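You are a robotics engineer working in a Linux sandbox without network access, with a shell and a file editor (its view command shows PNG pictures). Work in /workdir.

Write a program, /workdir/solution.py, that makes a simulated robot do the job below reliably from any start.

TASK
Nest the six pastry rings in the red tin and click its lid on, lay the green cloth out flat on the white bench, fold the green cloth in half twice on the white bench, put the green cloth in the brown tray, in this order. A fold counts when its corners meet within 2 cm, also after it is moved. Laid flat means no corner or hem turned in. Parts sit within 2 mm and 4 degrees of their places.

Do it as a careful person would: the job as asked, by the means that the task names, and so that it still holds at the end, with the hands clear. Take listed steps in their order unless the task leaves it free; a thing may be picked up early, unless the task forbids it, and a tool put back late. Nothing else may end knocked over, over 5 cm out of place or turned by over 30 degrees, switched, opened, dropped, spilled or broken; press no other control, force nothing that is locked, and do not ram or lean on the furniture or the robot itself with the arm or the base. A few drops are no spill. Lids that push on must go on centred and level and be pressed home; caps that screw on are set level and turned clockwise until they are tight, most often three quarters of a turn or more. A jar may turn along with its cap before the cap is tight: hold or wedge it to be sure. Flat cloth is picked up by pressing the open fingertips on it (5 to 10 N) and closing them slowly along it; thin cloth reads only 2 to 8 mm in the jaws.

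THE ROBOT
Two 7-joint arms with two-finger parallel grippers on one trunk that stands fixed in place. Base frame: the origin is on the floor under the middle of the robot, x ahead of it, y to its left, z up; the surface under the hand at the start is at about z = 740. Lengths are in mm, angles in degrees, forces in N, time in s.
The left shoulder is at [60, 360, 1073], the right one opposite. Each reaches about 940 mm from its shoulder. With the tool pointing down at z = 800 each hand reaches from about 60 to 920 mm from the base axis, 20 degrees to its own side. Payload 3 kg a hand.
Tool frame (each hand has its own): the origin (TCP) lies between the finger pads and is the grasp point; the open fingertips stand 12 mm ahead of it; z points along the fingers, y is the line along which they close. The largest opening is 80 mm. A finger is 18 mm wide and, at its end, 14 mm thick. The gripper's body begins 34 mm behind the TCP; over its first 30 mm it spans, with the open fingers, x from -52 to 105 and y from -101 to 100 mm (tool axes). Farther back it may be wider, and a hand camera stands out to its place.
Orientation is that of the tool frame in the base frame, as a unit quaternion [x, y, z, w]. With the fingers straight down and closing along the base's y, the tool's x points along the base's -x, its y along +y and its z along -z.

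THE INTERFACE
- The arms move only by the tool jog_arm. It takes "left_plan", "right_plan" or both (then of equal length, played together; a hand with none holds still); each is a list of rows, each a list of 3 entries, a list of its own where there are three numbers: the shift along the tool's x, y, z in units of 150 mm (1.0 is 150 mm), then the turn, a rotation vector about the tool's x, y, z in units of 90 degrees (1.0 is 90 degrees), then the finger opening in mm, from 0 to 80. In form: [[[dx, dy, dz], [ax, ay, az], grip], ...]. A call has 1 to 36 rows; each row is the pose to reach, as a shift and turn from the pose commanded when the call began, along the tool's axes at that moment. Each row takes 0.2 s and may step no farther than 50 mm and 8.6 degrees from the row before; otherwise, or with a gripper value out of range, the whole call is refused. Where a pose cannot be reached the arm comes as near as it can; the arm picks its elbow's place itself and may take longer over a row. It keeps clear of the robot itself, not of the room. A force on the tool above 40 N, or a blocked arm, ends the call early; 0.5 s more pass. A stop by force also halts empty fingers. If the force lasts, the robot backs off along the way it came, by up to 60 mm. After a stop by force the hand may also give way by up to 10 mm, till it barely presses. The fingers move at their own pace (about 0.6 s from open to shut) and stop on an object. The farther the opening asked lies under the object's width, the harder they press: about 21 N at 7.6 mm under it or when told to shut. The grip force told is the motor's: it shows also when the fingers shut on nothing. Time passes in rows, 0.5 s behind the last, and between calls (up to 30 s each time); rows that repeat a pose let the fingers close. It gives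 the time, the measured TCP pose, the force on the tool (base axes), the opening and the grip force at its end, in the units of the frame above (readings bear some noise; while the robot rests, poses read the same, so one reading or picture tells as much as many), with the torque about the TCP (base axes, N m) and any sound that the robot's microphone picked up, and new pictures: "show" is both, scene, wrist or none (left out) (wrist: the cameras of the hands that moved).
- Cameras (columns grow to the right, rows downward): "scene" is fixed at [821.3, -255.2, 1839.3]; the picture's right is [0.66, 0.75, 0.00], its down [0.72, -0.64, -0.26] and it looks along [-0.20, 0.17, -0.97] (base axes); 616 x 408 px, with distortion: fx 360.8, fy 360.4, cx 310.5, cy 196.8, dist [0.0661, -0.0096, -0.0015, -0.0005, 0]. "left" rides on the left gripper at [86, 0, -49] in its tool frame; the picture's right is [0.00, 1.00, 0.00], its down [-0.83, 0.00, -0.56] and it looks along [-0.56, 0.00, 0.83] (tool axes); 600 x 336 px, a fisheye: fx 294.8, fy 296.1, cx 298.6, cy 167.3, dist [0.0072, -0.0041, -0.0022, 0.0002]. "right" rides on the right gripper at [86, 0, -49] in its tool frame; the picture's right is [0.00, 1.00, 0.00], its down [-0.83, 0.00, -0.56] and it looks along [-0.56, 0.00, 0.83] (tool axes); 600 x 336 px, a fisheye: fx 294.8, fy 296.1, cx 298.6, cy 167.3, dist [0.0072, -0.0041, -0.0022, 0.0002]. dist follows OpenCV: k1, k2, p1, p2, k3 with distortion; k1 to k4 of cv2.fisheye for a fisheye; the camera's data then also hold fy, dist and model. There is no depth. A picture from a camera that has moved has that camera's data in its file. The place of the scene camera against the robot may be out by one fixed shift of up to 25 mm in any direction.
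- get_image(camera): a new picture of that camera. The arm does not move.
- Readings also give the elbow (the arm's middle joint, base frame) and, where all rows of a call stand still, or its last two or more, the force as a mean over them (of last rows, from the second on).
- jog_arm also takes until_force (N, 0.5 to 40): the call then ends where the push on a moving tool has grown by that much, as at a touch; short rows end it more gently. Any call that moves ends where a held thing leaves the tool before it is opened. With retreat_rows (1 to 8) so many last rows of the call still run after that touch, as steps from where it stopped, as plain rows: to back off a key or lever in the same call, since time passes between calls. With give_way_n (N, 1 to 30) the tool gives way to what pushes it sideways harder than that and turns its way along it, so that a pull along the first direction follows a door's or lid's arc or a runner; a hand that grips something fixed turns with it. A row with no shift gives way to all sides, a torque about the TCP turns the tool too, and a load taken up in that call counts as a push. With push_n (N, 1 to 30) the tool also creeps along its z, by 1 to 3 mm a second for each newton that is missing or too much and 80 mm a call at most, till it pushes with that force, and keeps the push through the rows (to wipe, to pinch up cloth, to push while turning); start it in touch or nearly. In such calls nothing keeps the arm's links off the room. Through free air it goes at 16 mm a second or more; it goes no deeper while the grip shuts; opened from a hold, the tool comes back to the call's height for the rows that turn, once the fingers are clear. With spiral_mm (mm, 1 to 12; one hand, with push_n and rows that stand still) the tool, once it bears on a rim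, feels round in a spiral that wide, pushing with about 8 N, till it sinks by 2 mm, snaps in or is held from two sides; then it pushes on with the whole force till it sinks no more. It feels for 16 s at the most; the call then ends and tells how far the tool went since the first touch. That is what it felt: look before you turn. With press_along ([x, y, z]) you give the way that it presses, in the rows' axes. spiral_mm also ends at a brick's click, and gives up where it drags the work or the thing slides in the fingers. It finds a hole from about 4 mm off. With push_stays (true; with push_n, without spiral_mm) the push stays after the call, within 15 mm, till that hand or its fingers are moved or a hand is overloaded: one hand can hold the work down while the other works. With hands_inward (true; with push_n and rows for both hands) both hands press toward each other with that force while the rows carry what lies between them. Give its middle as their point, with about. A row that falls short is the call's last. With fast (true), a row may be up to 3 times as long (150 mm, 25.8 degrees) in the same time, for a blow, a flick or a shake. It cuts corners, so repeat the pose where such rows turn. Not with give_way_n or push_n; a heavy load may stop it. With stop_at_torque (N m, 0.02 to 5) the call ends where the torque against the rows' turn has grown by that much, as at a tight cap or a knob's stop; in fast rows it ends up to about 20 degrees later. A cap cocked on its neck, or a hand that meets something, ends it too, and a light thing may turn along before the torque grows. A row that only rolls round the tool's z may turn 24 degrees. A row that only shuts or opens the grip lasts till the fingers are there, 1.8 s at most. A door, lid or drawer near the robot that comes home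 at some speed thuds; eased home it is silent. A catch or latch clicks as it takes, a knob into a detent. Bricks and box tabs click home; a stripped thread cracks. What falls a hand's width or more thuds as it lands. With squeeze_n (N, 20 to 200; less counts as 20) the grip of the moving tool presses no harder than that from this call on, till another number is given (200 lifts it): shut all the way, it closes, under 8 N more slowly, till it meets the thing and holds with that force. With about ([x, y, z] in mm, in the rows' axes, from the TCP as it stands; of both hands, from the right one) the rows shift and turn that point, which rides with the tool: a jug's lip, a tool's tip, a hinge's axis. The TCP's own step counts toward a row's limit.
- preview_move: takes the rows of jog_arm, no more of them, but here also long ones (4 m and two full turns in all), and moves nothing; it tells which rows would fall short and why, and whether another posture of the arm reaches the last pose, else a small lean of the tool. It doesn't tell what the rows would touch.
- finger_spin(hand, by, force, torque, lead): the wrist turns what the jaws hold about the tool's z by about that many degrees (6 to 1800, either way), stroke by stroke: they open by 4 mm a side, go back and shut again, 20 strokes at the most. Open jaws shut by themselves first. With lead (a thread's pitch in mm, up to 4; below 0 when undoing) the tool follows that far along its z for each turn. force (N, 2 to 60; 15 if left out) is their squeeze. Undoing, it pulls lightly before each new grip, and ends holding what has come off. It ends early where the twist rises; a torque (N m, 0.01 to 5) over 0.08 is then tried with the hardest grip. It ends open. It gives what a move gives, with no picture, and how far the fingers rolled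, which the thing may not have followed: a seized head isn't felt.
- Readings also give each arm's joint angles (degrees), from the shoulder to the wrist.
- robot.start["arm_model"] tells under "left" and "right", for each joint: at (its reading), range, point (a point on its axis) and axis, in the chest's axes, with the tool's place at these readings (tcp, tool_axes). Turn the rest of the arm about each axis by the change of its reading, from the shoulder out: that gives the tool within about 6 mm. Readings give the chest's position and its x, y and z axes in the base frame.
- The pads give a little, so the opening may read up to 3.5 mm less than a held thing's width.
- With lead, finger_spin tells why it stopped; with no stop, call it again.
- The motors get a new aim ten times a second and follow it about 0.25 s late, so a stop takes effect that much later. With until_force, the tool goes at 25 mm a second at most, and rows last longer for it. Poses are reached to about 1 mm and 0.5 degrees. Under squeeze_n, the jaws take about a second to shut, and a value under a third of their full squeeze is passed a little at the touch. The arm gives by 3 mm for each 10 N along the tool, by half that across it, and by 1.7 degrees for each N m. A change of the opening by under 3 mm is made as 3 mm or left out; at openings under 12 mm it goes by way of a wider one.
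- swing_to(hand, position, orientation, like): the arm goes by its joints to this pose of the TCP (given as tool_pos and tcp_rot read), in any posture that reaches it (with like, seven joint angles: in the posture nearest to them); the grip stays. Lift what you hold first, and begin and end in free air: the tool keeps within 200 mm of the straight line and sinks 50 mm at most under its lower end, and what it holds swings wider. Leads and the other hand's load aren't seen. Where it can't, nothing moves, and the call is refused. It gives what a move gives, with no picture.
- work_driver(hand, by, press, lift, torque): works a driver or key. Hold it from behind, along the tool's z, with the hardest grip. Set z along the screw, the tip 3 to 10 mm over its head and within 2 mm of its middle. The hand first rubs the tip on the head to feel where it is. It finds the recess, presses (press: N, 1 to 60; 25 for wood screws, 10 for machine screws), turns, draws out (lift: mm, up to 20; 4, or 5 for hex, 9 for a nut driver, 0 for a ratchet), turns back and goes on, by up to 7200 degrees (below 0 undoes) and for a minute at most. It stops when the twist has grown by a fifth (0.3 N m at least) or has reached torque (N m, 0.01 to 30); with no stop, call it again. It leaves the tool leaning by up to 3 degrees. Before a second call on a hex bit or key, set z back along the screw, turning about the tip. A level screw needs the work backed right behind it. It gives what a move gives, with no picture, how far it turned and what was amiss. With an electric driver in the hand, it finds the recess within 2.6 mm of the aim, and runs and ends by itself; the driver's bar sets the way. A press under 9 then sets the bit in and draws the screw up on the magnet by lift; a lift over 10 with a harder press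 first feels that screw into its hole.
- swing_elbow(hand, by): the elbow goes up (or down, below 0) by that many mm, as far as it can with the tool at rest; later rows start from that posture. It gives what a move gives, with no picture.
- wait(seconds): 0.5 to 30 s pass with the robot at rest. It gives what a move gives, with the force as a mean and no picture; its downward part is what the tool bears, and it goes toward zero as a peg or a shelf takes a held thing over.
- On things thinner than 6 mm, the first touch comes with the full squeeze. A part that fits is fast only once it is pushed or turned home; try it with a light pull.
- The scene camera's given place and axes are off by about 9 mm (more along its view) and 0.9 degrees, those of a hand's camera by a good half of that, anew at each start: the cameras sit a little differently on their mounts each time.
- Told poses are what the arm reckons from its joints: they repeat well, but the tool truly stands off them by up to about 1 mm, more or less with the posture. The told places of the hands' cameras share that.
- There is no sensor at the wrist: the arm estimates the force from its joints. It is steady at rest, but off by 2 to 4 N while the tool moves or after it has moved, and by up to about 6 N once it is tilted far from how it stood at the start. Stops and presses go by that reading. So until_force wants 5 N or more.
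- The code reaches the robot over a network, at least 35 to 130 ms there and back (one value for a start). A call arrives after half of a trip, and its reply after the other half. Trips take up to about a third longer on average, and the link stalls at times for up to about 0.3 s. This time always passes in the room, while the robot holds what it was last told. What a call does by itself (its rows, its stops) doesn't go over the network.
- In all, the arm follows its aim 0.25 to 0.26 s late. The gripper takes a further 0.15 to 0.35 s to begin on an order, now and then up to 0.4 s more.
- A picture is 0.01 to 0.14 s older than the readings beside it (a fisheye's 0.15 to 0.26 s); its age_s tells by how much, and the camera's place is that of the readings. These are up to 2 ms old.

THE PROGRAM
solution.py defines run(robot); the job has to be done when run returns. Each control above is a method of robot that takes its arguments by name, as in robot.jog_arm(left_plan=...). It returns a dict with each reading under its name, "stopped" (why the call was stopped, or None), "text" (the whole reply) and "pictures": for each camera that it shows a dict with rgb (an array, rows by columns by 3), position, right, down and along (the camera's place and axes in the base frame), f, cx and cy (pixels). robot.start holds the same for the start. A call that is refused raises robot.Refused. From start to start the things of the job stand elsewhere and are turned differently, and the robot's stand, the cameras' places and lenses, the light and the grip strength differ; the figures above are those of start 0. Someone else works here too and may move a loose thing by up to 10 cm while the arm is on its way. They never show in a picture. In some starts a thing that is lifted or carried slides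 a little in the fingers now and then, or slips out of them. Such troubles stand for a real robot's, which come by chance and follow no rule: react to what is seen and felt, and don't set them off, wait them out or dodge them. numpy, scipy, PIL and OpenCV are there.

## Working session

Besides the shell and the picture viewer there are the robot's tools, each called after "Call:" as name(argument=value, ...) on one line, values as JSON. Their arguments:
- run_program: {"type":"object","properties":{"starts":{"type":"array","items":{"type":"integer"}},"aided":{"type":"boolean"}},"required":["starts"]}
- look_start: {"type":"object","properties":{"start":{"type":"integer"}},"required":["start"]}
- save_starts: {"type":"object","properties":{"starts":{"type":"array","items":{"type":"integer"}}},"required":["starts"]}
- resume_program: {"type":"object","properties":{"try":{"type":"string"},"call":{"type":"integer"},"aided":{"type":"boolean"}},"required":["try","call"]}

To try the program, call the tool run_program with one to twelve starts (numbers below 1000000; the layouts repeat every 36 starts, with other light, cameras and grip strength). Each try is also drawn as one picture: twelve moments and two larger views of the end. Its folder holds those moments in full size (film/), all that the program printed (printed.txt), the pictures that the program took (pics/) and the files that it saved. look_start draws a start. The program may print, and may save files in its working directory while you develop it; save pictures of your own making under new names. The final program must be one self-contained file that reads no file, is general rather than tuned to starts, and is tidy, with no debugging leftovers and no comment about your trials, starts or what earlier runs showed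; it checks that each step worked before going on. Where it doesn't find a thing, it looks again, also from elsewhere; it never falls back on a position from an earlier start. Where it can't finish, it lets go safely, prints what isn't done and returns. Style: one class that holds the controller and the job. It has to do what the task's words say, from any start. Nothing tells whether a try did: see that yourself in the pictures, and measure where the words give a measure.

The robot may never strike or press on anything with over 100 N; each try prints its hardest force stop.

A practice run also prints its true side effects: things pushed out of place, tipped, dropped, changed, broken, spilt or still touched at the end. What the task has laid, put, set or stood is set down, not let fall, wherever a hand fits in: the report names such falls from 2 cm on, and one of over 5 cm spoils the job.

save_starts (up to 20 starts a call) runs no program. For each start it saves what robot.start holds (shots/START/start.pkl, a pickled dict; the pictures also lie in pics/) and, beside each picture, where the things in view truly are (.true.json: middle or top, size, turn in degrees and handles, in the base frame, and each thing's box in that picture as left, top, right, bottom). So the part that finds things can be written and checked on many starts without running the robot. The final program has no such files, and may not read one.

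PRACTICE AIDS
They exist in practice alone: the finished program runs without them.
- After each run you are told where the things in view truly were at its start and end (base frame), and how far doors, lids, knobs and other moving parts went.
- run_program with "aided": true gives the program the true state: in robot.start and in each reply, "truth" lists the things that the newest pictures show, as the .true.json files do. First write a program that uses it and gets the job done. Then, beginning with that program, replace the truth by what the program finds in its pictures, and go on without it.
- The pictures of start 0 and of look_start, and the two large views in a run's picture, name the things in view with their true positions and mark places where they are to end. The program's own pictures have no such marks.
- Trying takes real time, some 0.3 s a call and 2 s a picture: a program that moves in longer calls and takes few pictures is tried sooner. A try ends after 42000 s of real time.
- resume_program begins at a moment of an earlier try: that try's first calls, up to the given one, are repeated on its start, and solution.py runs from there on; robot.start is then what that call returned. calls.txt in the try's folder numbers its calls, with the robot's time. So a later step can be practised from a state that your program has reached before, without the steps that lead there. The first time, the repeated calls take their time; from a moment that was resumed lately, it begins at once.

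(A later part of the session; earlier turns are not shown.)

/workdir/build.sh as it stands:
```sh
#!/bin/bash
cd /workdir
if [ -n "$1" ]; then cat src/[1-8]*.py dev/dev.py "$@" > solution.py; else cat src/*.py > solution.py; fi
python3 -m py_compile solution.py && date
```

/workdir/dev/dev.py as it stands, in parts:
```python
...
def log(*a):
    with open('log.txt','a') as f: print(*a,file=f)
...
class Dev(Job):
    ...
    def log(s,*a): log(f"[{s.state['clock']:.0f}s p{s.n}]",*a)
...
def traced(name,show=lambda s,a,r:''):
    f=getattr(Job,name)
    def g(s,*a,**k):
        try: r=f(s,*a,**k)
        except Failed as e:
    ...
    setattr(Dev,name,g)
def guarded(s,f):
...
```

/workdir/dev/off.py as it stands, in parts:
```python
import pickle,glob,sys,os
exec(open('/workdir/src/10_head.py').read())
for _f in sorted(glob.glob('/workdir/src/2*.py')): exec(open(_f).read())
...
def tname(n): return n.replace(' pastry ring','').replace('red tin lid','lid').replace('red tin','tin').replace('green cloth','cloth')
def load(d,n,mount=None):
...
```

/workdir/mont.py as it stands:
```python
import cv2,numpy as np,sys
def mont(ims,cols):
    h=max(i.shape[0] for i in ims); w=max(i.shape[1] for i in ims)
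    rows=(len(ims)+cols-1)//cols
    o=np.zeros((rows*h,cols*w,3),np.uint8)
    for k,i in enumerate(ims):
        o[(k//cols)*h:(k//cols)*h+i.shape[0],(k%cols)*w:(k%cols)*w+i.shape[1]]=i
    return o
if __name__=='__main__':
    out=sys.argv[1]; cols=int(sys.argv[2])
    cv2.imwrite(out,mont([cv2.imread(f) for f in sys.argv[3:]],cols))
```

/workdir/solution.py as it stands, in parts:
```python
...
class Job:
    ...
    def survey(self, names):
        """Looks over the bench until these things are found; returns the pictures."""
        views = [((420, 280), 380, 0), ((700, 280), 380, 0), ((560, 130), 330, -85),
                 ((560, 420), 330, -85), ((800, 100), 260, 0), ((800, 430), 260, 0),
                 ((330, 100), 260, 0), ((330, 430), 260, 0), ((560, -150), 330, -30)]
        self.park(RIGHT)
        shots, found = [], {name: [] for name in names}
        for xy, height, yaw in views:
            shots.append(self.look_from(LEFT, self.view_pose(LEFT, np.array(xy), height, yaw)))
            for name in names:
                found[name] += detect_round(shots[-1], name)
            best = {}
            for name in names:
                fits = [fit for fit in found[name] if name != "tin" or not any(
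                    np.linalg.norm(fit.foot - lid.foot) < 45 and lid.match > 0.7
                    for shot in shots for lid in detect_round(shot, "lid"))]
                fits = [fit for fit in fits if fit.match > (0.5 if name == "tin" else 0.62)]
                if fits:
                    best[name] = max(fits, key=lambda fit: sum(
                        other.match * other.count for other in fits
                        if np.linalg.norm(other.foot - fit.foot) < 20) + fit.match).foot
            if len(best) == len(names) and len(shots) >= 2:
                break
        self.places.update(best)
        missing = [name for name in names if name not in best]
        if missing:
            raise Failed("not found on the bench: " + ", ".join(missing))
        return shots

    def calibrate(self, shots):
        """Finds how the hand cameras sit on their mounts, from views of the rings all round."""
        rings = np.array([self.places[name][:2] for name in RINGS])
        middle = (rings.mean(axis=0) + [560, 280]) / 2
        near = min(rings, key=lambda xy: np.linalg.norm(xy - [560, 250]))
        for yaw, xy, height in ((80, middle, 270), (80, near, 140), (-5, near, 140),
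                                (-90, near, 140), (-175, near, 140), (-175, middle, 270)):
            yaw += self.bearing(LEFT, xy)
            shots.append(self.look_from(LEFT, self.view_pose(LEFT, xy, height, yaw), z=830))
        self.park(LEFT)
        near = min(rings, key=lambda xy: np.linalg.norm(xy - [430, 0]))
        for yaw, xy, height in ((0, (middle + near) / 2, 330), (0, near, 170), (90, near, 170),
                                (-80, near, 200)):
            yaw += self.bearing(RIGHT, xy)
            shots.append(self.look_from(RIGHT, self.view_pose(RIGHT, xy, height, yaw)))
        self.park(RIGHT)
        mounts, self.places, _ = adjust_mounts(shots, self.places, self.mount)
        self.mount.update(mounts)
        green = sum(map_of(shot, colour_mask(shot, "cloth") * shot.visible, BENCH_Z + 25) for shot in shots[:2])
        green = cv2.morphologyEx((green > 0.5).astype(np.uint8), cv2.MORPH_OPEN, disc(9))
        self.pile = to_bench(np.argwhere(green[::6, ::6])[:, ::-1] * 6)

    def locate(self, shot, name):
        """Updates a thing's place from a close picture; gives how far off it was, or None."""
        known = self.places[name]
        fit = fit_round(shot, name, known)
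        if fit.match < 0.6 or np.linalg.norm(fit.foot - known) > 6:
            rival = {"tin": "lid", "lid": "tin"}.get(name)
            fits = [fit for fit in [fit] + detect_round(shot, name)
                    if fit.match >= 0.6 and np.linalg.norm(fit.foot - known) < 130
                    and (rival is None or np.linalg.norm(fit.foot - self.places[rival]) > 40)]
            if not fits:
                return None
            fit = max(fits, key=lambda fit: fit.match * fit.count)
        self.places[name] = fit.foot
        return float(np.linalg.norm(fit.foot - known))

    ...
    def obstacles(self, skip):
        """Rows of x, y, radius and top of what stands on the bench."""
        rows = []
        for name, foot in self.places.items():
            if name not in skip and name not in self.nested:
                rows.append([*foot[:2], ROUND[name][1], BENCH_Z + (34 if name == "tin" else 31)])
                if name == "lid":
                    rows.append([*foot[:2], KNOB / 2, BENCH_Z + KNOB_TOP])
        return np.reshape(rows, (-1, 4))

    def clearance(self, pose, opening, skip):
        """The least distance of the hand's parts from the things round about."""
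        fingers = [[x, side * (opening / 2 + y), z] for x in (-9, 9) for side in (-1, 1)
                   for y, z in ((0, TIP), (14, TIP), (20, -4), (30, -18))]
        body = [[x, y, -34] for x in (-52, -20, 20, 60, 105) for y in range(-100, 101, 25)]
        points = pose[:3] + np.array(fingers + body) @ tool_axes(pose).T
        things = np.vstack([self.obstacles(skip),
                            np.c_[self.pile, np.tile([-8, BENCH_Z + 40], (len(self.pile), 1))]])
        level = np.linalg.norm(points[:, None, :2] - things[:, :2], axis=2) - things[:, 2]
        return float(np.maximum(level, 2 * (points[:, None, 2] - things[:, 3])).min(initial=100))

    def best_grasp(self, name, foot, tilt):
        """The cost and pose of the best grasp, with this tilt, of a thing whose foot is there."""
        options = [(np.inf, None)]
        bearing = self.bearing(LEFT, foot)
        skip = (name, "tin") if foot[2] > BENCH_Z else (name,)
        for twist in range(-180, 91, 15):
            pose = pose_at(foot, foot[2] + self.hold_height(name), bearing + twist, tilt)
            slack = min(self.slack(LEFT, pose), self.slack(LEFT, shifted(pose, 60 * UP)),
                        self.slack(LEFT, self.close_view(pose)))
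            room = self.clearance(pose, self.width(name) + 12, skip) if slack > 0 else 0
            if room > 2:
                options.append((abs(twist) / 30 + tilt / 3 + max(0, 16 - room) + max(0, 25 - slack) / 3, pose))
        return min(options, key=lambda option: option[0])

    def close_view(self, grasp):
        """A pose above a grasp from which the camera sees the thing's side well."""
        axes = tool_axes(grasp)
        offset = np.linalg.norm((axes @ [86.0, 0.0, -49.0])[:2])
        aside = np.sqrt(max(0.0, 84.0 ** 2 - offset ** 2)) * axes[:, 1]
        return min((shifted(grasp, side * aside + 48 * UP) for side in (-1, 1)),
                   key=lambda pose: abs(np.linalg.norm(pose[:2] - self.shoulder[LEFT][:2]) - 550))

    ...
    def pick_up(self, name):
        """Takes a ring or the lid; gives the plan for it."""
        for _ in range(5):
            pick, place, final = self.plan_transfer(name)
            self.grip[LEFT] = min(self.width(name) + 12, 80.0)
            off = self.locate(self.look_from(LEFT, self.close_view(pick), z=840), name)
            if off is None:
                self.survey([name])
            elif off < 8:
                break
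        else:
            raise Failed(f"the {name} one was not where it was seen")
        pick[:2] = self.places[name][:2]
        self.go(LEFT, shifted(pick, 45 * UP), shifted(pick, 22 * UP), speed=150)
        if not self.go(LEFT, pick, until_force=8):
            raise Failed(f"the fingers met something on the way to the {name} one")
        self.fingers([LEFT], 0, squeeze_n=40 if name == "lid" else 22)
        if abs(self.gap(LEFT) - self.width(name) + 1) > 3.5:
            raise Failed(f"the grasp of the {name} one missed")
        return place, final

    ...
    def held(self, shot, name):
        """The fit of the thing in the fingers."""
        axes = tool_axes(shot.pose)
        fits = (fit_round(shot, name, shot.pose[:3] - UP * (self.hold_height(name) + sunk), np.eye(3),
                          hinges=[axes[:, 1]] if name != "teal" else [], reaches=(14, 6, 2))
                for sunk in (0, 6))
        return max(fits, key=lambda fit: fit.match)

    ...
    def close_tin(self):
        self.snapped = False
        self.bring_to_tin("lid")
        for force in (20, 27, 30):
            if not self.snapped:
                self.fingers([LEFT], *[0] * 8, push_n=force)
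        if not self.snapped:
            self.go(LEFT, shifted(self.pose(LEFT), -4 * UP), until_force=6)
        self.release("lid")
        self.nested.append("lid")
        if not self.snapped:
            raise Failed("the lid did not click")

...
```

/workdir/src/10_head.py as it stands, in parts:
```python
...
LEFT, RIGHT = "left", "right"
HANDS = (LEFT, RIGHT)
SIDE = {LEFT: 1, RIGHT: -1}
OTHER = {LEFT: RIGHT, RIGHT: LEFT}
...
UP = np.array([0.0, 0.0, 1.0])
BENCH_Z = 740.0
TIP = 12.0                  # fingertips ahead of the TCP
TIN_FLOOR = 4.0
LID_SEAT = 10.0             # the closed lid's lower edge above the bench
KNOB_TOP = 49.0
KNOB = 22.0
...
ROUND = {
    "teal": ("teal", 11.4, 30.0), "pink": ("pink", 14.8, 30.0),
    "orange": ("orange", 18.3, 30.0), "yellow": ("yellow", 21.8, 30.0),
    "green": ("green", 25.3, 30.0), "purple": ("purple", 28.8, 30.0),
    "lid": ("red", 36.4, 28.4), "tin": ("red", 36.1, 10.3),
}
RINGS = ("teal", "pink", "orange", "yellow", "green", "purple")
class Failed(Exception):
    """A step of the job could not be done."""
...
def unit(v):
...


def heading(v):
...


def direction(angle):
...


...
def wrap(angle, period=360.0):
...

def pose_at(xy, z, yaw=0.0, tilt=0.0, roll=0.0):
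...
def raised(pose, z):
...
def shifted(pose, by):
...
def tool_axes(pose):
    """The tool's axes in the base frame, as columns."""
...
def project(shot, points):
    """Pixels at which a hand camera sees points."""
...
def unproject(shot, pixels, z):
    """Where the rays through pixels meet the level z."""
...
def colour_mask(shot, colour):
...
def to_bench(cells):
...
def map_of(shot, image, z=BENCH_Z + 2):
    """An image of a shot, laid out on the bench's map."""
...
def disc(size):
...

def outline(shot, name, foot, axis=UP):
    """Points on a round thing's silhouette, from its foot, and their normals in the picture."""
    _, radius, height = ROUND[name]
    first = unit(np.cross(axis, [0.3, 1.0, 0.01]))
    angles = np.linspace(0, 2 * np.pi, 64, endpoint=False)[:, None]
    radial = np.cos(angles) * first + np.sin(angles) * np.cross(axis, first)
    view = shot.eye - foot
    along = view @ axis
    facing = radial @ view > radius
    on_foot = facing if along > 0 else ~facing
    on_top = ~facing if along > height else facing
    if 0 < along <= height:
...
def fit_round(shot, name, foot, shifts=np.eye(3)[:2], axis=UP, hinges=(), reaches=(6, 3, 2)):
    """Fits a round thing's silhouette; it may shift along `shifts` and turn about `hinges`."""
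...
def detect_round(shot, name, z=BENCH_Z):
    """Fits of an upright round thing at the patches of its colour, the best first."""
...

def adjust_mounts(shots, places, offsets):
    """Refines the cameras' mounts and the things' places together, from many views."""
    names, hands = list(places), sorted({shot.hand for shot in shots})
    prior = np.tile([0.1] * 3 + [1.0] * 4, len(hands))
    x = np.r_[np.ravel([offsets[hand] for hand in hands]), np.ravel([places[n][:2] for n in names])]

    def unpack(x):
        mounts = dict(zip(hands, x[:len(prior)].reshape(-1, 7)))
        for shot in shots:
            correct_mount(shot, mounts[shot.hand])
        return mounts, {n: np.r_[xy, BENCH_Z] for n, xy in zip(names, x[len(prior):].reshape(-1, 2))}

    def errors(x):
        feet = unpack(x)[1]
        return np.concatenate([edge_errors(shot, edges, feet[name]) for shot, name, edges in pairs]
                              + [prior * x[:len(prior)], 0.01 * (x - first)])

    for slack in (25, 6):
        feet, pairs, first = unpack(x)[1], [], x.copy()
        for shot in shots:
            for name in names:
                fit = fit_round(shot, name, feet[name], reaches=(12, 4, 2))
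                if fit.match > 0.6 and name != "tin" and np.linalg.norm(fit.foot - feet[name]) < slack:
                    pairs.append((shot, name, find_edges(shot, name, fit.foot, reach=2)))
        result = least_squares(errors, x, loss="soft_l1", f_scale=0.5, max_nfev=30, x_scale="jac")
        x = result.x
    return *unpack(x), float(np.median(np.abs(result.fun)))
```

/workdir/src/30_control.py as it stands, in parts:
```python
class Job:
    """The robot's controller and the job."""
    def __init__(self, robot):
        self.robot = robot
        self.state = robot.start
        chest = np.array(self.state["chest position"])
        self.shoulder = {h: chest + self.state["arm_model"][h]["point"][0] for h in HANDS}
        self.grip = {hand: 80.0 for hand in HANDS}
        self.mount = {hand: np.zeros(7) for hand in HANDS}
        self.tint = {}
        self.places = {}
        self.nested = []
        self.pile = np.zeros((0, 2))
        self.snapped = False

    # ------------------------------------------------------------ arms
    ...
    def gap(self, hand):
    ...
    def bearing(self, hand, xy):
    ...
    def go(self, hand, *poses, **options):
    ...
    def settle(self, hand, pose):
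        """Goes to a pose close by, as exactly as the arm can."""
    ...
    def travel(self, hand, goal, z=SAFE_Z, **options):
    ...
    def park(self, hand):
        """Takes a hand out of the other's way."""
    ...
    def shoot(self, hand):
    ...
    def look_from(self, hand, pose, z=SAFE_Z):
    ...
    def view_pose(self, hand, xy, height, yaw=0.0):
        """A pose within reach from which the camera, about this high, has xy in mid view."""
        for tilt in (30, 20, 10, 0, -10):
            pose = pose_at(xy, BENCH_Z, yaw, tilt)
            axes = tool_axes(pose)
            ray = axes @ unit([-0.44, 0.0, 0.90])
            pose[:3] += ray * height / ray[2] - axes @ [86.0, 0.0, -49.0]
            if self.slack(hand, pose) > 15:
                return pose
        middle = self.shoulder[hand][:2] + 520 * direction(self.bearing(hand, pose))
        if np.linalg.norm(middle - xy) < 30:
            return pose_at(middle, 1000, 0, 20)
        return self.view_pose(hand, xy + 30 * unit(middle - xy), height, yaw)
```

```bash
cd /workdir && sed -i 's/^TIN_FLOOR = 4.0/TIN_FLOOR = 3.0/' src/10_head.py && python3 - <<'EOF'
p='src/10_head.py'; s=open(p).read()
s=s.replace('''def adjust_mounts(''','''def detect_lying(shot, name):
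    """The best fit of a ring that lies on its side, or None."""
    colour, radius, height = ROUND[name]
    mask = (colour_mask(shot, colour) * shot.visible).astype(np.uint8)
    _, _, stats, centres = cv2.connectedComponentsWithStats(cv2.dilate(mask, np.ones((5, 5), np.uint8)))
    fits = []
    for index in 1 + np.argsort(-stats[1:, cv2.CC_STAT_AREA])[:2]:
        middle = unproject(shot, centres[index], BENCH_Z + radius)
        if stats[index, cv2.CC_STAT_AREA] > 80 and np.linalg.norm(middle - shot.eye) < 600:
            for angle in range(0, 180, 20):
                axis = np.r_[direction(angle), 0.0]
                fits.append(fit_round(shot, name, middle - axis * height / 2, axis=axis, hinges=[UP],
                                      reaches=(12, 6, 3, 2)))
    return max((fit for fit in fits if fit.match > 0.65), key=lambda fit: fit.match, default=None)


def hide_round(shot, name, foot, axis):
    """Marks what a round thing covers in a picture as not visible."""
    hull = cv2.convexHull(project(shot, foot + outline(shot, name, foot, axis)[0]).astype(np.int32))
    cv2.fillConvexPoly(shot.visible, hull, 0.0)
    cv2.polylines(shot.visible, [hull], True, 0.0, 5)


def adjust_mounts(''')
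s=s.replace("first = unit(np.cross(axis, [0.3, 1.0, 0.01]))","first = unit(np.cross(axis, [0.3, 1.0, 0.7]))")
open(p,'w').write(s)
EOF
cat > src/40_rings.py <<'EOF'

    # ------------------------------------------------------------ finding the tin and its rings

    def survey(self, names):
        """Looks over the bench until these things are found; returns the pictures."""
        views = [((420, 280), 380, 0), ((700, 280), 380, 0), ((560, 130), 330, -85),
                 ((560, 420), 330, -85), ((800, 100), 260, 0), ((800, 430), 260, 0),
                 ((330, 100), 260, 0), ((330, 430), 260, 0), ((560, -150), 330, -30)]
        self.park(RIGHT)
        shots, found = [], {name: [] for name in ROUND}
        for xy, height, yaw in views:
            shots.append(self.look_from(LEFT, self.view_pose(LEFT, np.array(xy), height, yaw)))
            for name in {*names, "lid"}:
                found[name] += [fit for fit in detect_round(shots[-1], name)
                                if fit.match > (0.5 if name == "tin" else 0.62)]
            found["tin"] = [fit for fit in found["tin"] if not any(
                np.linalg.norm(fit.foot - lid.foot) < 45 and lid.match > 0.7 for lid in found["lid"])]
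            if all(found[name] for name in names) and len(shots) >= 2:
                break
        for name in names:
            if not found[name]:
                raise Failed(f"the {label(name)} is not found")
            self.places[name] = max(found[name], key=lambda fit: fit.match + sum(
                other.match * other.count for other in found[name]
                if np.linalg.norm(other.foot - fit.foot) < 20)).foot
        return shots

    def calibrate(self, shots):
        """Finds how the hand cameras sit on their mounts, from views of the rings all round."""
        rings = np.array([self.places[name][:2] for name in RINGS])
        middle = (rings.mean(axis=0) + [560, 280]) / 2
        near = min(rings, key=lambda xy: np.linalg.norm(xy - [560, 250]))
        for yaw, xy, height in ((80, middle, 270), (80, near, 140), (-5, near, 140),
                                (-90, near, 140), (-175, near, 140), (-175, middle, 270)):
            yaw += self.bearing(LEFT, xy)
            shots.append(self.look_from(LEFT, self.view_pose(LEFT, xy, height, yaw), z=830))
        self.park(LEFT)
        near = min(rings, key=lambda xy: np.linalg.norm(xy - [480, -50]))
        for yaw, xy, height in ((0, (middle + near) / 2, 330), (0, near, 150), (90, near, 150),
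                                (-80, near, 190)):
            yaw += self.bearing(RIGHT, xy)
            shots.append(self.look_from(RIGHT, self.view_pose(RIGHT, xy, height, yaw)))
        self.park(RIGHT)
        mounts, self.places = adjust_mounts(shots, self.places, self.mount)
        self.mount.update(mounts)
        green = sum(map_of(shot, colour_mask(shot, "cloth") * shot.visible, BENCH_Z + 25) for shot in shots[:2])
        green = cv2.morphologyEx((green > 0.5).astype(np.uint8), cv2.MORPH_OPEN, disc(9))
        self.pile = to_bench(np.argwhere(green[::6, ::6])[:, ::-1] * 6)

    def locate(self, shot, name):
        """Updates a thing's place from a close picture; gives how far off it was, or None."""
        known = self.places[name]
        fit = fit_round(shot, name, known)
        if fit.match < 0.6 or np.linalg.norm(fit.foot - known) > 6:
            rival = {"tin": "lid", "lid": "tin"}.get(name)
            fits = [fit for fit in [fit] + detect_round(shot, name)
                    if fit.match >= 0.6 and np.linalg.norm(fit.foot - known) < 130
                    and (rival is None or np.linalg.norm(fit.foot - self.places[rival]) > 40)]
            if not fits:
                return None
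            fit = max(fits, key=lambda fit: fit.match * fit.count)
        self.places[name] = fit.foot
        return float(np.linalg.norm(fit.foot - known))

    def notice_moves(self, shot, skip):
        """Notes the other loose things that a picture shows elsewhere; tells whether any is."""
        moved = False
        for name in set(self.places) - {skip, "tin", *self.nested}:
            fits = [fit for fit in detect_round(shot, name) if fit.match > 0.8 and fit.count > 40]
            if fits and 12 < np.linalg.norm(fits[0].foot - self.places[name]) < 130:
                self.places[name], moved = fits[0].foot, True
        return moved

    # ------------------------------------------------------------ planning grasps

    def obstacles(self, skip):
        """Rows of x, y, radius and top of what stands on the bench."""
        rows = []
        for name, foot in self.places.items():
            if name not in skip and name not in self.nested:
                rows.append([*foot[:2], ROUND[name][1], BENCH_Z + (34 if name == "tin" else 31)])
                if name == "lid":
                    rows.append([*foot[:2], KNOB / 2, BENCH_Z + KNOB_TOP])
        return np.reshape(rows, (-1, 4))

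    def clearance(self, pose, opening, skip):
        """The least distance of the hand's parts from the things round about."""
        fingers = [[x, side * (opening / 2 + y), z] for x in (-9, 9) for side in (-1, 1)
                   for y, z in ((0, TIP), (14, TIP), (20, -4), (30, -18))]
        body = [[x, y, -34] for x in (-52, -20, 20, 60, 105) for y in range(-100, 101, 25)]
        points = pose[:3] + np.array(fingers + body) @ tool_axes(pose).T
        things = np.vstack([self.obstacles(skip),
                            np.c_[self.pile, np.tile([-8, BENCH_Z + 40], (len(self.pile), 1))]])
        level = np.linalg.norm(points[:, None, :2] - things[:, :2], axis=2) - things[:, 2]
        return float(np.maximum(level, 2 * (points[:, None, 2] - things[:, 3])).min(initial=100))

    def best_grasp(self, hand, name, foot, tilt):
        """The cost and pose of the best grasp, with this tilt, of a thing whose foot is there."""
        options = [(np.inf, None)]
        skip = (name, "tin") if foot[2] > BENCH_Z else (name,)
        for twist in range(-180, 91, 15):
            yaw = self.bearing(hand, foot) + SIDE[hand] * twist
            pose = pose_at(foot, foot[2] + hold_height(name), yaw, tilt)
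            slack = min(self.slack(hand, pose), self.slack(hand, shifted(pose, 60 * UP)),
                        self.slack(hand, self.close_view(hand, pose)))
            room = self.clearance(pose, width(name) + 12, skip) if slack > 0 else 0
            if room > 2:
                cost = abs(twist) / 30 + tilt / 3 + max(0, 16 - room) + max(0, 25 - slack) / 3
                options.append((cost, pose))
        return min(options, key=lambda option: option[0])

    def close_view(self, hand, grasp):
        """A pose above a grasp from which the camera sees the thing's side well."""
        axes = tool_axes(grasp)
        offset = np.linalg.norm((axes @ CAMERA)[:2])
        aside = np.sqrt(max(0.0, (84 + 1.2 * grasp[4]) ** 2 - offset ** 2)) * axes[:, 1]
        return min((shifted(grasp, side * aside + 48 * UP) for side in (-1, 1)),
                   key=lambda pose: abs(np.linalg.norm(pose[:2] - self.shoulder[hand][:2]) - 550))

    def seat(self, name):
        return self.places["tin"] + UP * (LID_SEAT if name == "lid" else TIN_FLOOR)

    def plan_transfer(self, name):
        """The hand and grasp for a thing, and where it goes: onto the tin or, failing that, nearer."""
        for target, hands in ((self.seat(name), [self.tin_hand()]), (self.free_spot(name), HANDS)):
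            plans = []
            for hand in hands:
                for tilt in TILTS:
                    pick, place = (self.best_grasp(hand, name, foot, tilt) for foot in (self.places[name], target))
                    plans.append(SimpleNamespace(cost=pick[0] + place[0], hand=hand, pick=pick[1],
                                                 place=place[1], final=target[2] > BENCH_Z))
            plan = min(plans, key=lambda plan: plan.cost)
            if np.isfinite(plan.cost):
                return plan
        raise Failed(f"no hand can grasp the {label(name)}")

    def tin_hand(self):
        """The left hand if it can work at the tin, else the right."""
        able = any(self.best_grasp(LEFT, name, self.seat(name), tilt)[1] is not None
                   for name in ["lid"] for tilt in TILTS)
        return LEFT if able else RIGHT

    def free_spot(self, name):
        """A place in easy reach of both hands that is as far from the things as can be."""
        things = np.vstack([self.obstacles((name,))[:, :2], self.pile])
        middle = np.mean([foot[:2] for foot in self.places.values()], axis=0)
        spots = [middle + [dx, dy] for dx in range(-100, 101, 20) for dy in range(-160, 121, 20)]

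        def merit(xy):
            reaches = [np.linalg.norm(xy - self.shoulder[hand][:2]) for hand in HANDS]
            return (min(np.linalg.norm(things - xy, axis=1).min(), 120) - abs(reaches[0] - 540) / 5
                    - max(0, reaches[1] - 760) / 3)

        return np.r_[max(spots, key=merit), BENCH_Z]

    # ------------------------------------------------------------ moving the rings and the lid

    def pick_up(self, name):
        """Takes a ring or the lid; gives the plan for it."""
        for _ in range(5):
            plan = self.plan_transfer(name)
            hand, pick = plan.hand, plan.pick
            self.park(OTHER[hand])
            self.grip[hand] = min(width(name) + 12, 80.0)
            shot = self.look_from(hand, self.close_view(hand, pick), z=840)
            off = self.locate(shot, name)
            if off is None:
                self.find_again(name)
            elif not self.notice_moves(shot, name) and off < 8:
                break
        else:
            raise Failed(f"the {label(name)} is not where it was seen")
        pick[:2] = self.places[name][:2]
        self.go(hand, shifted(pick, 45 * UP), shifted(pick, 22 * UP), speed=150)
        self.grasp(hand, name, pick)
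        return plan

    def grasp(self, hand, name, pose):
        if not self.go(hand, pose, until_force=8):
            raise Failed(f"the fingers met something on the way to the {label(name)}")
        self.fingers([hand], 0, squeeze_n=40 if name == "lid" else 26)
        if abs(self.gap(hand) - width(name) + 0.5) > 3.5:
            raise Failed(f"the grasp of the {label(name)} missed")
        self.load[hand] = name
        self.hold = self.pose(hand)[2] - (self.seat(name)[2] if name in self.nested else BENCH_Z)

    def carry(self, hand, goal):
        """Carries the held thing to a pose, no higher than the things on the way call for."""
        name, start = self.load[hand], self.pose(hand)
        route = self.route(hand, start, goal, goal[2])
        track = np.array([a[:2] + (b[:2] - a[:2]) * t for a, b in zip(route, route[1:])
                          for t in np.linspace(0, 1, 25)])
        things = np.vstack([self.obstacles((name,)),
                            np.c_[self.pile, np.tile([0, BENCH_Z + 70], (len(self.pile), 1))]])
        distance = np.linalg.norm(track[:, None] - things[:, :2], axis=2).min(axis=0) - things[:, 2]
        top = things[distance < ROUND[name][1] + 15, 3].max(initial=BENCH_Z + 34)
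        z = top + 9 + hold_height(name)
        if start[2] < z - 3:
            self.go(hand, raised(start, z), speed=120, dwell=1)
        if not self.state["stopped"]:
            self.travel(hand, goal, z, speed=170, dwell=3)
        if abs(self.gap(hand) - width(name) + 0.5) > 4 or self.state["stopped"]:
            raise Failed(f"the {label(name)} slipped")

    def held(self, shot, name):
        """The fit of the thing in the fingers."""
        foot = shot.pose[:3] - UP * self.hold
        hinges = [tool_axes(shot.pose)[:, 1]]
        fit = max((fit_round(shot, name, foot - UP * sunk, np.eye(3), hinges=hinges, reaches=(14, 6, 2))
                   for sunk in (0, 6)), key=lambda fit: fit.match)
        if abs(fit.foot[2] - foot[2]) < 2 and fit.axis[2] > np.cos(np.radians(2)):
            return fit_round(shot, name, np.r_[fit.foot[:2], foot[2]], reaches=(4, 2))
        return fit

    def aim(self, hand, place):
        """Brings the held thing over the tin; gives the pose at which it would sit in its seat."""
        name = self.load[hand]
        for _ in range(5):
            place[:2] = self.places["tin"][:2]
            self.carry(hand, self.close_view(hand, place))
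            shot = self.shoot(hand)
            fit = self.held(shot, name)
            if fit.match < 0.55 or fit.axis[2] < np.cos(np.radians(3.5)):
                raise Failed(f"the {label(name)} has shifted in the fingers")
            hide_round(shot, name, fit.foot, fit.axis)
            off = self.locate(shot, "tin")
            if off is None:
                raise Failed("the tin is not where it was seen")
            if off < 4:
                return np.r_[self.seat(name) + shot.pose[:3] - fit.foot, shot.pose[3:]]
        raise Failed(f"the {label(name)} could not be brought over the tin")

    def release(self, hand):
        self.fingers([hand], self.gap(hand) + 11, squeeze_n=200)
        self.load[hand] = None
        self.go(hand, shifted(self.pose(hand), 40 * UP), speed=150)

    def set_down(self, hand, pose):
        """Sets the held thing on the bench."""
        name = self.load[hand]
        self.carry(hand, shifted(pose, 45 * UP))
        self.go(hand, shifted(pose, -6 * UP), until_force=6)
        self.places[name] = np.r_[pose[:2], BENCH_Z]
        self.release(hand)

    def lower_into_seat(self, hand, seated):
        """Lowers the held thing from clear above the rings; tells whether it went all the way."""
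        lid = self.load[hand] == "lid"
        above = shifted(seated, (30 if lid else 36) * UP)
        self.go(hand, raised(above, max(above[2], self.pose(hand)[2] - 5)), speed=150)
        self.settle(hand, above)
        if self.go(hand, shifted(seated, (14 if lid else 5) * UP), until_force=6):
            self.settle(hand, shifted(seated, (14 if lid else 5) * UP))
            self.go(hand, shifted(seated, -4 * UP), until_force=6)
        return self.pose(hand)[2] < seated[2] + (7 if lid else 3.5)

    def bring_to_tin(self, name):
        """Picks a thing up and lowers it into its seat; gives the hand, which still holds it."""
        plan = self.pick_up(name)
        if not plan.final:
            self.set_down(plan.hand, plan.place)
            plan = self.pick_up(name)
        for _ in range(3):
            if plan.final and self.lower_into_seat(plan.hand, self.aim(plan.hand, plan.place)):
                return plan.hand
        raise Failed(f"the {label(name)} did not go into its seat")

    def centre_ring(self, hand, name):
        """Checks that the ring placed last stands in the middle of the tin, and shifts it if not."""
        for _ in range(4):
            grasp = min((self.best_grasp(hand, name, self.seat(name), tilt) for tilt in TILTS),
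                        key=lambda option: option[0])[1]
            shot = self.look_from(hand, self.close_view(hand, grasp), z=0)
            if self.locate(shot, "tin") is None:
                self.survey(["tin"])
                continue
            fit = max((fit_round(shot, name, self.seat(name), reaches=reaches)
                       for reaches in ((3, 2), (8, 3, 2), (30, 8, 3, 2))), key=lambda fit: fit.match)
            error = self.seat(name) - fit.foot
            if fit.match < 0.5 or np.linalg.norm(error) < 1.4:
                return
            grasp[:2] = fit.foot[:2]
            self.settle(hand, shifted(grasp, 22 * UP))
            self.grasp(hand, name, grasp)
            grasp = shifted(self.pose(hand), 0.85 * error)
            self.settle(hand, shifted(grasp, 3 * UP))
            self.go(hand, shifted(grasp, -3 * UP), until_force=6)
            self.release(hand)

    def nest_ring(self, name):
        if name not in self.nested:
            self.release(self.bring_to_tin(name))
            self.nested.append(name)
        self.centre_ring(self.tin_hand(), name)

    def close_tin(self, name):
        self.snapped = False
        hand = self.bring_to_tin(name)
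        for force in (20, 27, 30, 30):
            if not self.snapped:
                self.fingers([hand], *[0] * 8, push_n=force)
        if not self.snapped:
            raise Failed("the lid did not click")
        self.release(hand)
        self.nested.append(name)

    # ------------------------------------------------------------ mishaps with the rings and the lid

    def put_aside(self, hand):
        """Frees a hand: what it holds is set down on a free spot."""
        name = self.load[hand]
        if name is not None and name not in self.nested and self.gap(hand) > width(name) - 5:
            pose = self.pose(hand)
            spot = self.free_spot(name)
            yaw = pose[3] + self.bearing(hand, spot) - self.bearing(hand, pose)
            try:
                self.set_down(hand, pose_at(spot, BENCH_Z + self.hold, yaw, *pose[4:]))
            except Failed:
                pass
        if self.load[hand] is not None:
            if name not in self.nested:
                self.places[name] = np.r_[self.pose(hand)[:2], BENCH_Z]
            self.release(hand)

    def find_again(self, name):
        """Finds a thing that was dropped or moved; stands it up if it has fallen on its side."""
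        hand = self.tin_hand()
        self.park(OTHER[hand])
        for height, yaw in ((260, 0), (200, -80), (360, 60)):
            xy = self.places[name][:2]
            shot = self.look_from(hand, self.view_pose(hand, xy, height, self.bearing(hand, xy) + SIDE[hand] * yaw))
            self.notice_moves(shot, name)
            fits = [fit for fit in detect_round(shot, name) if fit.match > 0.7]
            lying = detect_lying(shot, name) if name in RINGS else None
            if lying is not None and not (fits and fits[0].match > lying.match):
                return self.stand_up(hand, name, lying)
            if fits:
                self.places[name] = fits[0].foot
                if name in RINGS and np.linalg.norm(fits[0].foot - self.places["tin"]) < 30:
                    self.nested.append(name)
                return None
        return self.survey([name])

    def stand_up(self, hand, name, fit):
        """Takes a ring that lies on its side and tips it onto its end."""
        radius, middle = ROUND[name][1], fit.foot + 15 * fit.axis
        yaw = self.bearing(hand, middle) + wrap(heading(fit.axis) - self.bearing(hand, middle), 180)
        self.grip[hand] = min(width(name) + 16, 80.0)
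        shot = self.look_from(hand, pose_at(middle, middle[2] + 75, yaw))
        fit = detect_lying(shot, name)
        if fit is None:
            raise Failed(f"the {label(name)} has rolled away")
        middle = fit.foot + 15 * fit.axis
        self.places[name] = np.r_[middle[:2], BENCH_Z]
        pick = pose_at(middle, max(middle[2], BENCH_Z + 16), yaw + wrap(heading(fit.axis) - yaw, 180), -12)
        self.go(hand, shifted(pick, 60 * UP), shifted(pick, (radius + 16) * UP), speed=150)
        self.grasp(hand, name, pick)
        spot = self.free_spot(name)
        place = pose_at(spot, BENCH_Z + 18 + radius / 2, self.bearing(hand, spot), 47)
        self.carry(hand, shifted(place, 50 * UP))
        self.go(hand, shifted(place, -8 * UP), until_force=6)
        self.places[name] = spot
        self.release(hand)

    def fill_tin(self):
        self.calibrate(self.survey(list(ROUND)))
        for name in (*RINGS, "lid"):
            for attempt in range(6):
                try:
                    if attempt:
                        self.survey(["tin"])
                    if attempt and name not in self.nested:
                        self.find_again(name)
                    (self.close_tin if name == "lid" else self.nest_ring)(name)
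                    break
                except Failed:
                    for hand in HANDS:
                        self.put_aside(hand)
                    if attempt == 5:
                        raise
EOF
python3 - <<'EOF'
p='/workdir/src/10_head.py'; s=open(p).read()
s=s.replace('''TIN_FLOOR = 3.0''','''CAMERA = np.array([86.0, 0.0, -49.0])       # a hand's camera, in its tool frame
TILTS = (0, 10, 19, 27)     # a leaning hand reaches farther
TIN_FLOOR = 3.0''')
s=s.replace('''def outline(shot, name''','''def label(name):
    return name + " ring" if name in RINGS else name


def width(name):
    """How wide a thing is where it is held."""
    return KNOB if name == "lid" else 2 * ROUND[name][1]


def hold_height(name):
    """The TCP above the foot of a held thing."""
    return 47.0 if name == "lid" else 33.0


def outline(shot, name''',1)
s=s.replace("    return *unpack(x), float(np.median(np.abs(result.fun)))","    return unpack(x)")
open(p,'w').write(s)
p='/workdir/src/30_control.py'; s=open(p).read()
s=s.replace("axes @ [86.0, 0.0, -49.0]","axes @ CAMERA")
s=s.replace("        self.snapped = False\n","        self.load = {hand: None for hand in HANDS}\n        self.hold = 0.0\n        self.snapped = False\n",1)
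open(p,'w').write(s)
p='/workdir/src/40_rings.py'; s=open(p).read()
s=s.replace('''        able = any(self.best_grasp(LEFT, name, self.seat(name), tilt)[1] is not None
                   for name in ["lid"] for tilt in TILTS)
''','''        able = any(self.best_grasp(LEFT, "lid", self.seat("lid"), tilt)[1] is not None for tilt in TILTS)
''')
open(p,'w').write(s)
EOF
cat > dev/t10.py <<'EOF'
exec(open('dev/off.py').read())
exec(open('src/30_control.py').read()+open('src/40_rings.py').read())
import json
class R: pass
for st in range(36):
    r=R(); r.start=pickle.load(open(f'shots/{st}/start.pkl','rb'))
    j=Job(r); T={}
    for c in ('left','right','scene'):
        for t in json.load(open(f'shots/{st}/pics/000_{c}.true.json'))['things']: T[tname(t['name'])]=t
    for n in ROUND:
        if n in T: j.places[n]=np.r_[T[n]['centre'][:2],740.]
    if 'cloth' in T:
        c=np.array(T['cloth']['centre'][:2]); j.pile=np.array([c+[x,y] for x in range(-80,81,20) for y in range(-80,81,20) if x*x+y*y<85**2])
    if 'tin' not in j.places: print(st,'no tin'); continue
    o=f"{st} tin{j.places['tin'][:2]} {j.tin_hand()[0]}"
    for n in (*RINGS,'lid'):
        if n not in j.places: o+=f' {n}?'; continue
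        try:
            p=j.plan_transfer(n)
            if p.cost>4 or not p.final: o+=f" {n[:3]}:{p.hand[0]}{'' if p.final else '*'}t{p.pick[4]:.0f}c{p.cost:.0f}"
            if not p.final:
                j.places[n]=np.r_[p.place[:2],740]; p=j.plan_transfer(n); o+=f">{j.places[n][:2].round()}{p.final}"
        except Failed as e: o+=f' {n} FAIL {j.places[n][:2]}'
        j.nested.append(n)
    print(o)
EOF
python3 dev/t10.py
```

```text
0 tin[758. 290.] l tea:lt0c5 lid:lt19c19
1 tin[543. 410.] l
2 tin[715. 245.] l
3 tin[410. 461.] l
4 tin[618. 479.] l gre:lt10c7
5 tin[686. 162.] l
6 tin[672. 134.] l
7 tin[467. 439.] l lid:lt19c18
8 tin[446. 350.] l yel:lt10c11 gre:lt10c8
9 tin[922. 373.] l tea:lt27c30 pin:lt27c30 ora:lt27c33 yel:lt27c30 gre:lt27c34 pur:lt27c30 lid:lt27c29
10 tin[551. 470.] l
11 tin[445. 109.] l lid:lt10c12
12 tin[760. 219.] l yel:lt10c18
13 tin[552. 267.] l pin:r*t0c0>[477. 152.]True gre:lt10c7
14 tin[501.  84.] l lid:lt27c27
15 tin[717.  61.] l
16 tin[742. 151.] l
17 tin[662. 167.] l ora:lt10c7
18 tin[755. 152.] l ora:lt19c16 yel:lt10c13
19 tin[635. 121.] l yel:lt0c5
20 tin[645.  94.] l
21 tin[842.  90.] l tea:lt19c21 pin:lt19c19 ora:lt19c19 yel:lt19c19 gre:lt19c19 pur:lt19c21 lid:lt19c18
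22 tin[503. 194.] l
23 tin[653.  78.] l
24 tin[705. 387.] l
25 tin[382. 334.] l tea:lt10c7 pin:lt10c7 ora:lt10c7 yel:lt10c7 gre:lt10c7 pur:lt10c7 lid:lt10c7
26 tin[620.  66.] l pin:lt19c17 gre:lt10c7 pur:lt10c7
27 tin[520. 266.] l gre:lt10c7
28 tin[381. 181.] l
29 tin[688. 227.] l pin:lt10c9 gre:lt19c16
30 tin[715. 437.] l lid:lt10c16
31 tin[768. 213.] l
32 tin[625. 221.] l tea:lt10c15 lid:lt0c5
33 tin[708. 102.] l
34 tin[855. 346.] l tea:lt10c14 pin:lt10c16 ora:lt10c12 yel:lt10c12 gre:lt10c12 pur:lt10c12 lid:lt0c8
35 tin[689. 497.] l
```

```bash
cd /workdir && cat > dev/e4.py <<'EOF'
def terr(s,n): return (s.places[n][:2]-s.T[n]['centre'][:2]) if n in s.T else ''
traced('survey',lambda s,a,r:f"{a[0]} {len(r)} views")
traced('calibrate',lambda s,a,r:f"{s.mount} {[terr(s,n) for n in s.places]}".replace('array',''))
traced('locate',lambda s,a,r:f"off {r if r is None else round(r,1)} err {terr(s,a[1])}")
traced('pick_up',lambda s,a,r:f"{r.hand} {s.pose(r.hand)} gap {s.gap(r.hand)} {r.final}")
traced('held',lambda s,a,r:f"{(r.foot-a[0].pose[:3])@tool_axes(a[0].pose)} ax {np.degrees(r.axis[:2])} m {r.match:.2f}")
traced('lower_into_seat',lambda s,a,r:f"{r} {s.pose(a[0])-a[1]}")
_fr=fit_round
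def fit_round(shot,name,foot,*a,**k):
    r=_fr(shot,name,foot,*a,**k)
    if foot[2]==743 and k.get('reaches')==(8,3,2): log('   nested fit',name,r.foot-foot,round(r.match,2))
    return r
traced('centre_ring',lambda s,a,r:f"TRUE {np.array(s.T[a[1]]['centre'])-s.T['tin']['centre']}" if s.T else '')
for n in 'close_tin nest_ring put_aside find_again stand_up set_down'.split(): traced(n)
EOF
cat > dev/r4.py <<'EOF'
def run(robot):
    s=Dev(robot); guarded(s,s.fill_tin)
EOF
./build.sh dev/e4.py dev/r4.py
```

```text
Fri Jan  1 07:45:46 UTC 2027
```

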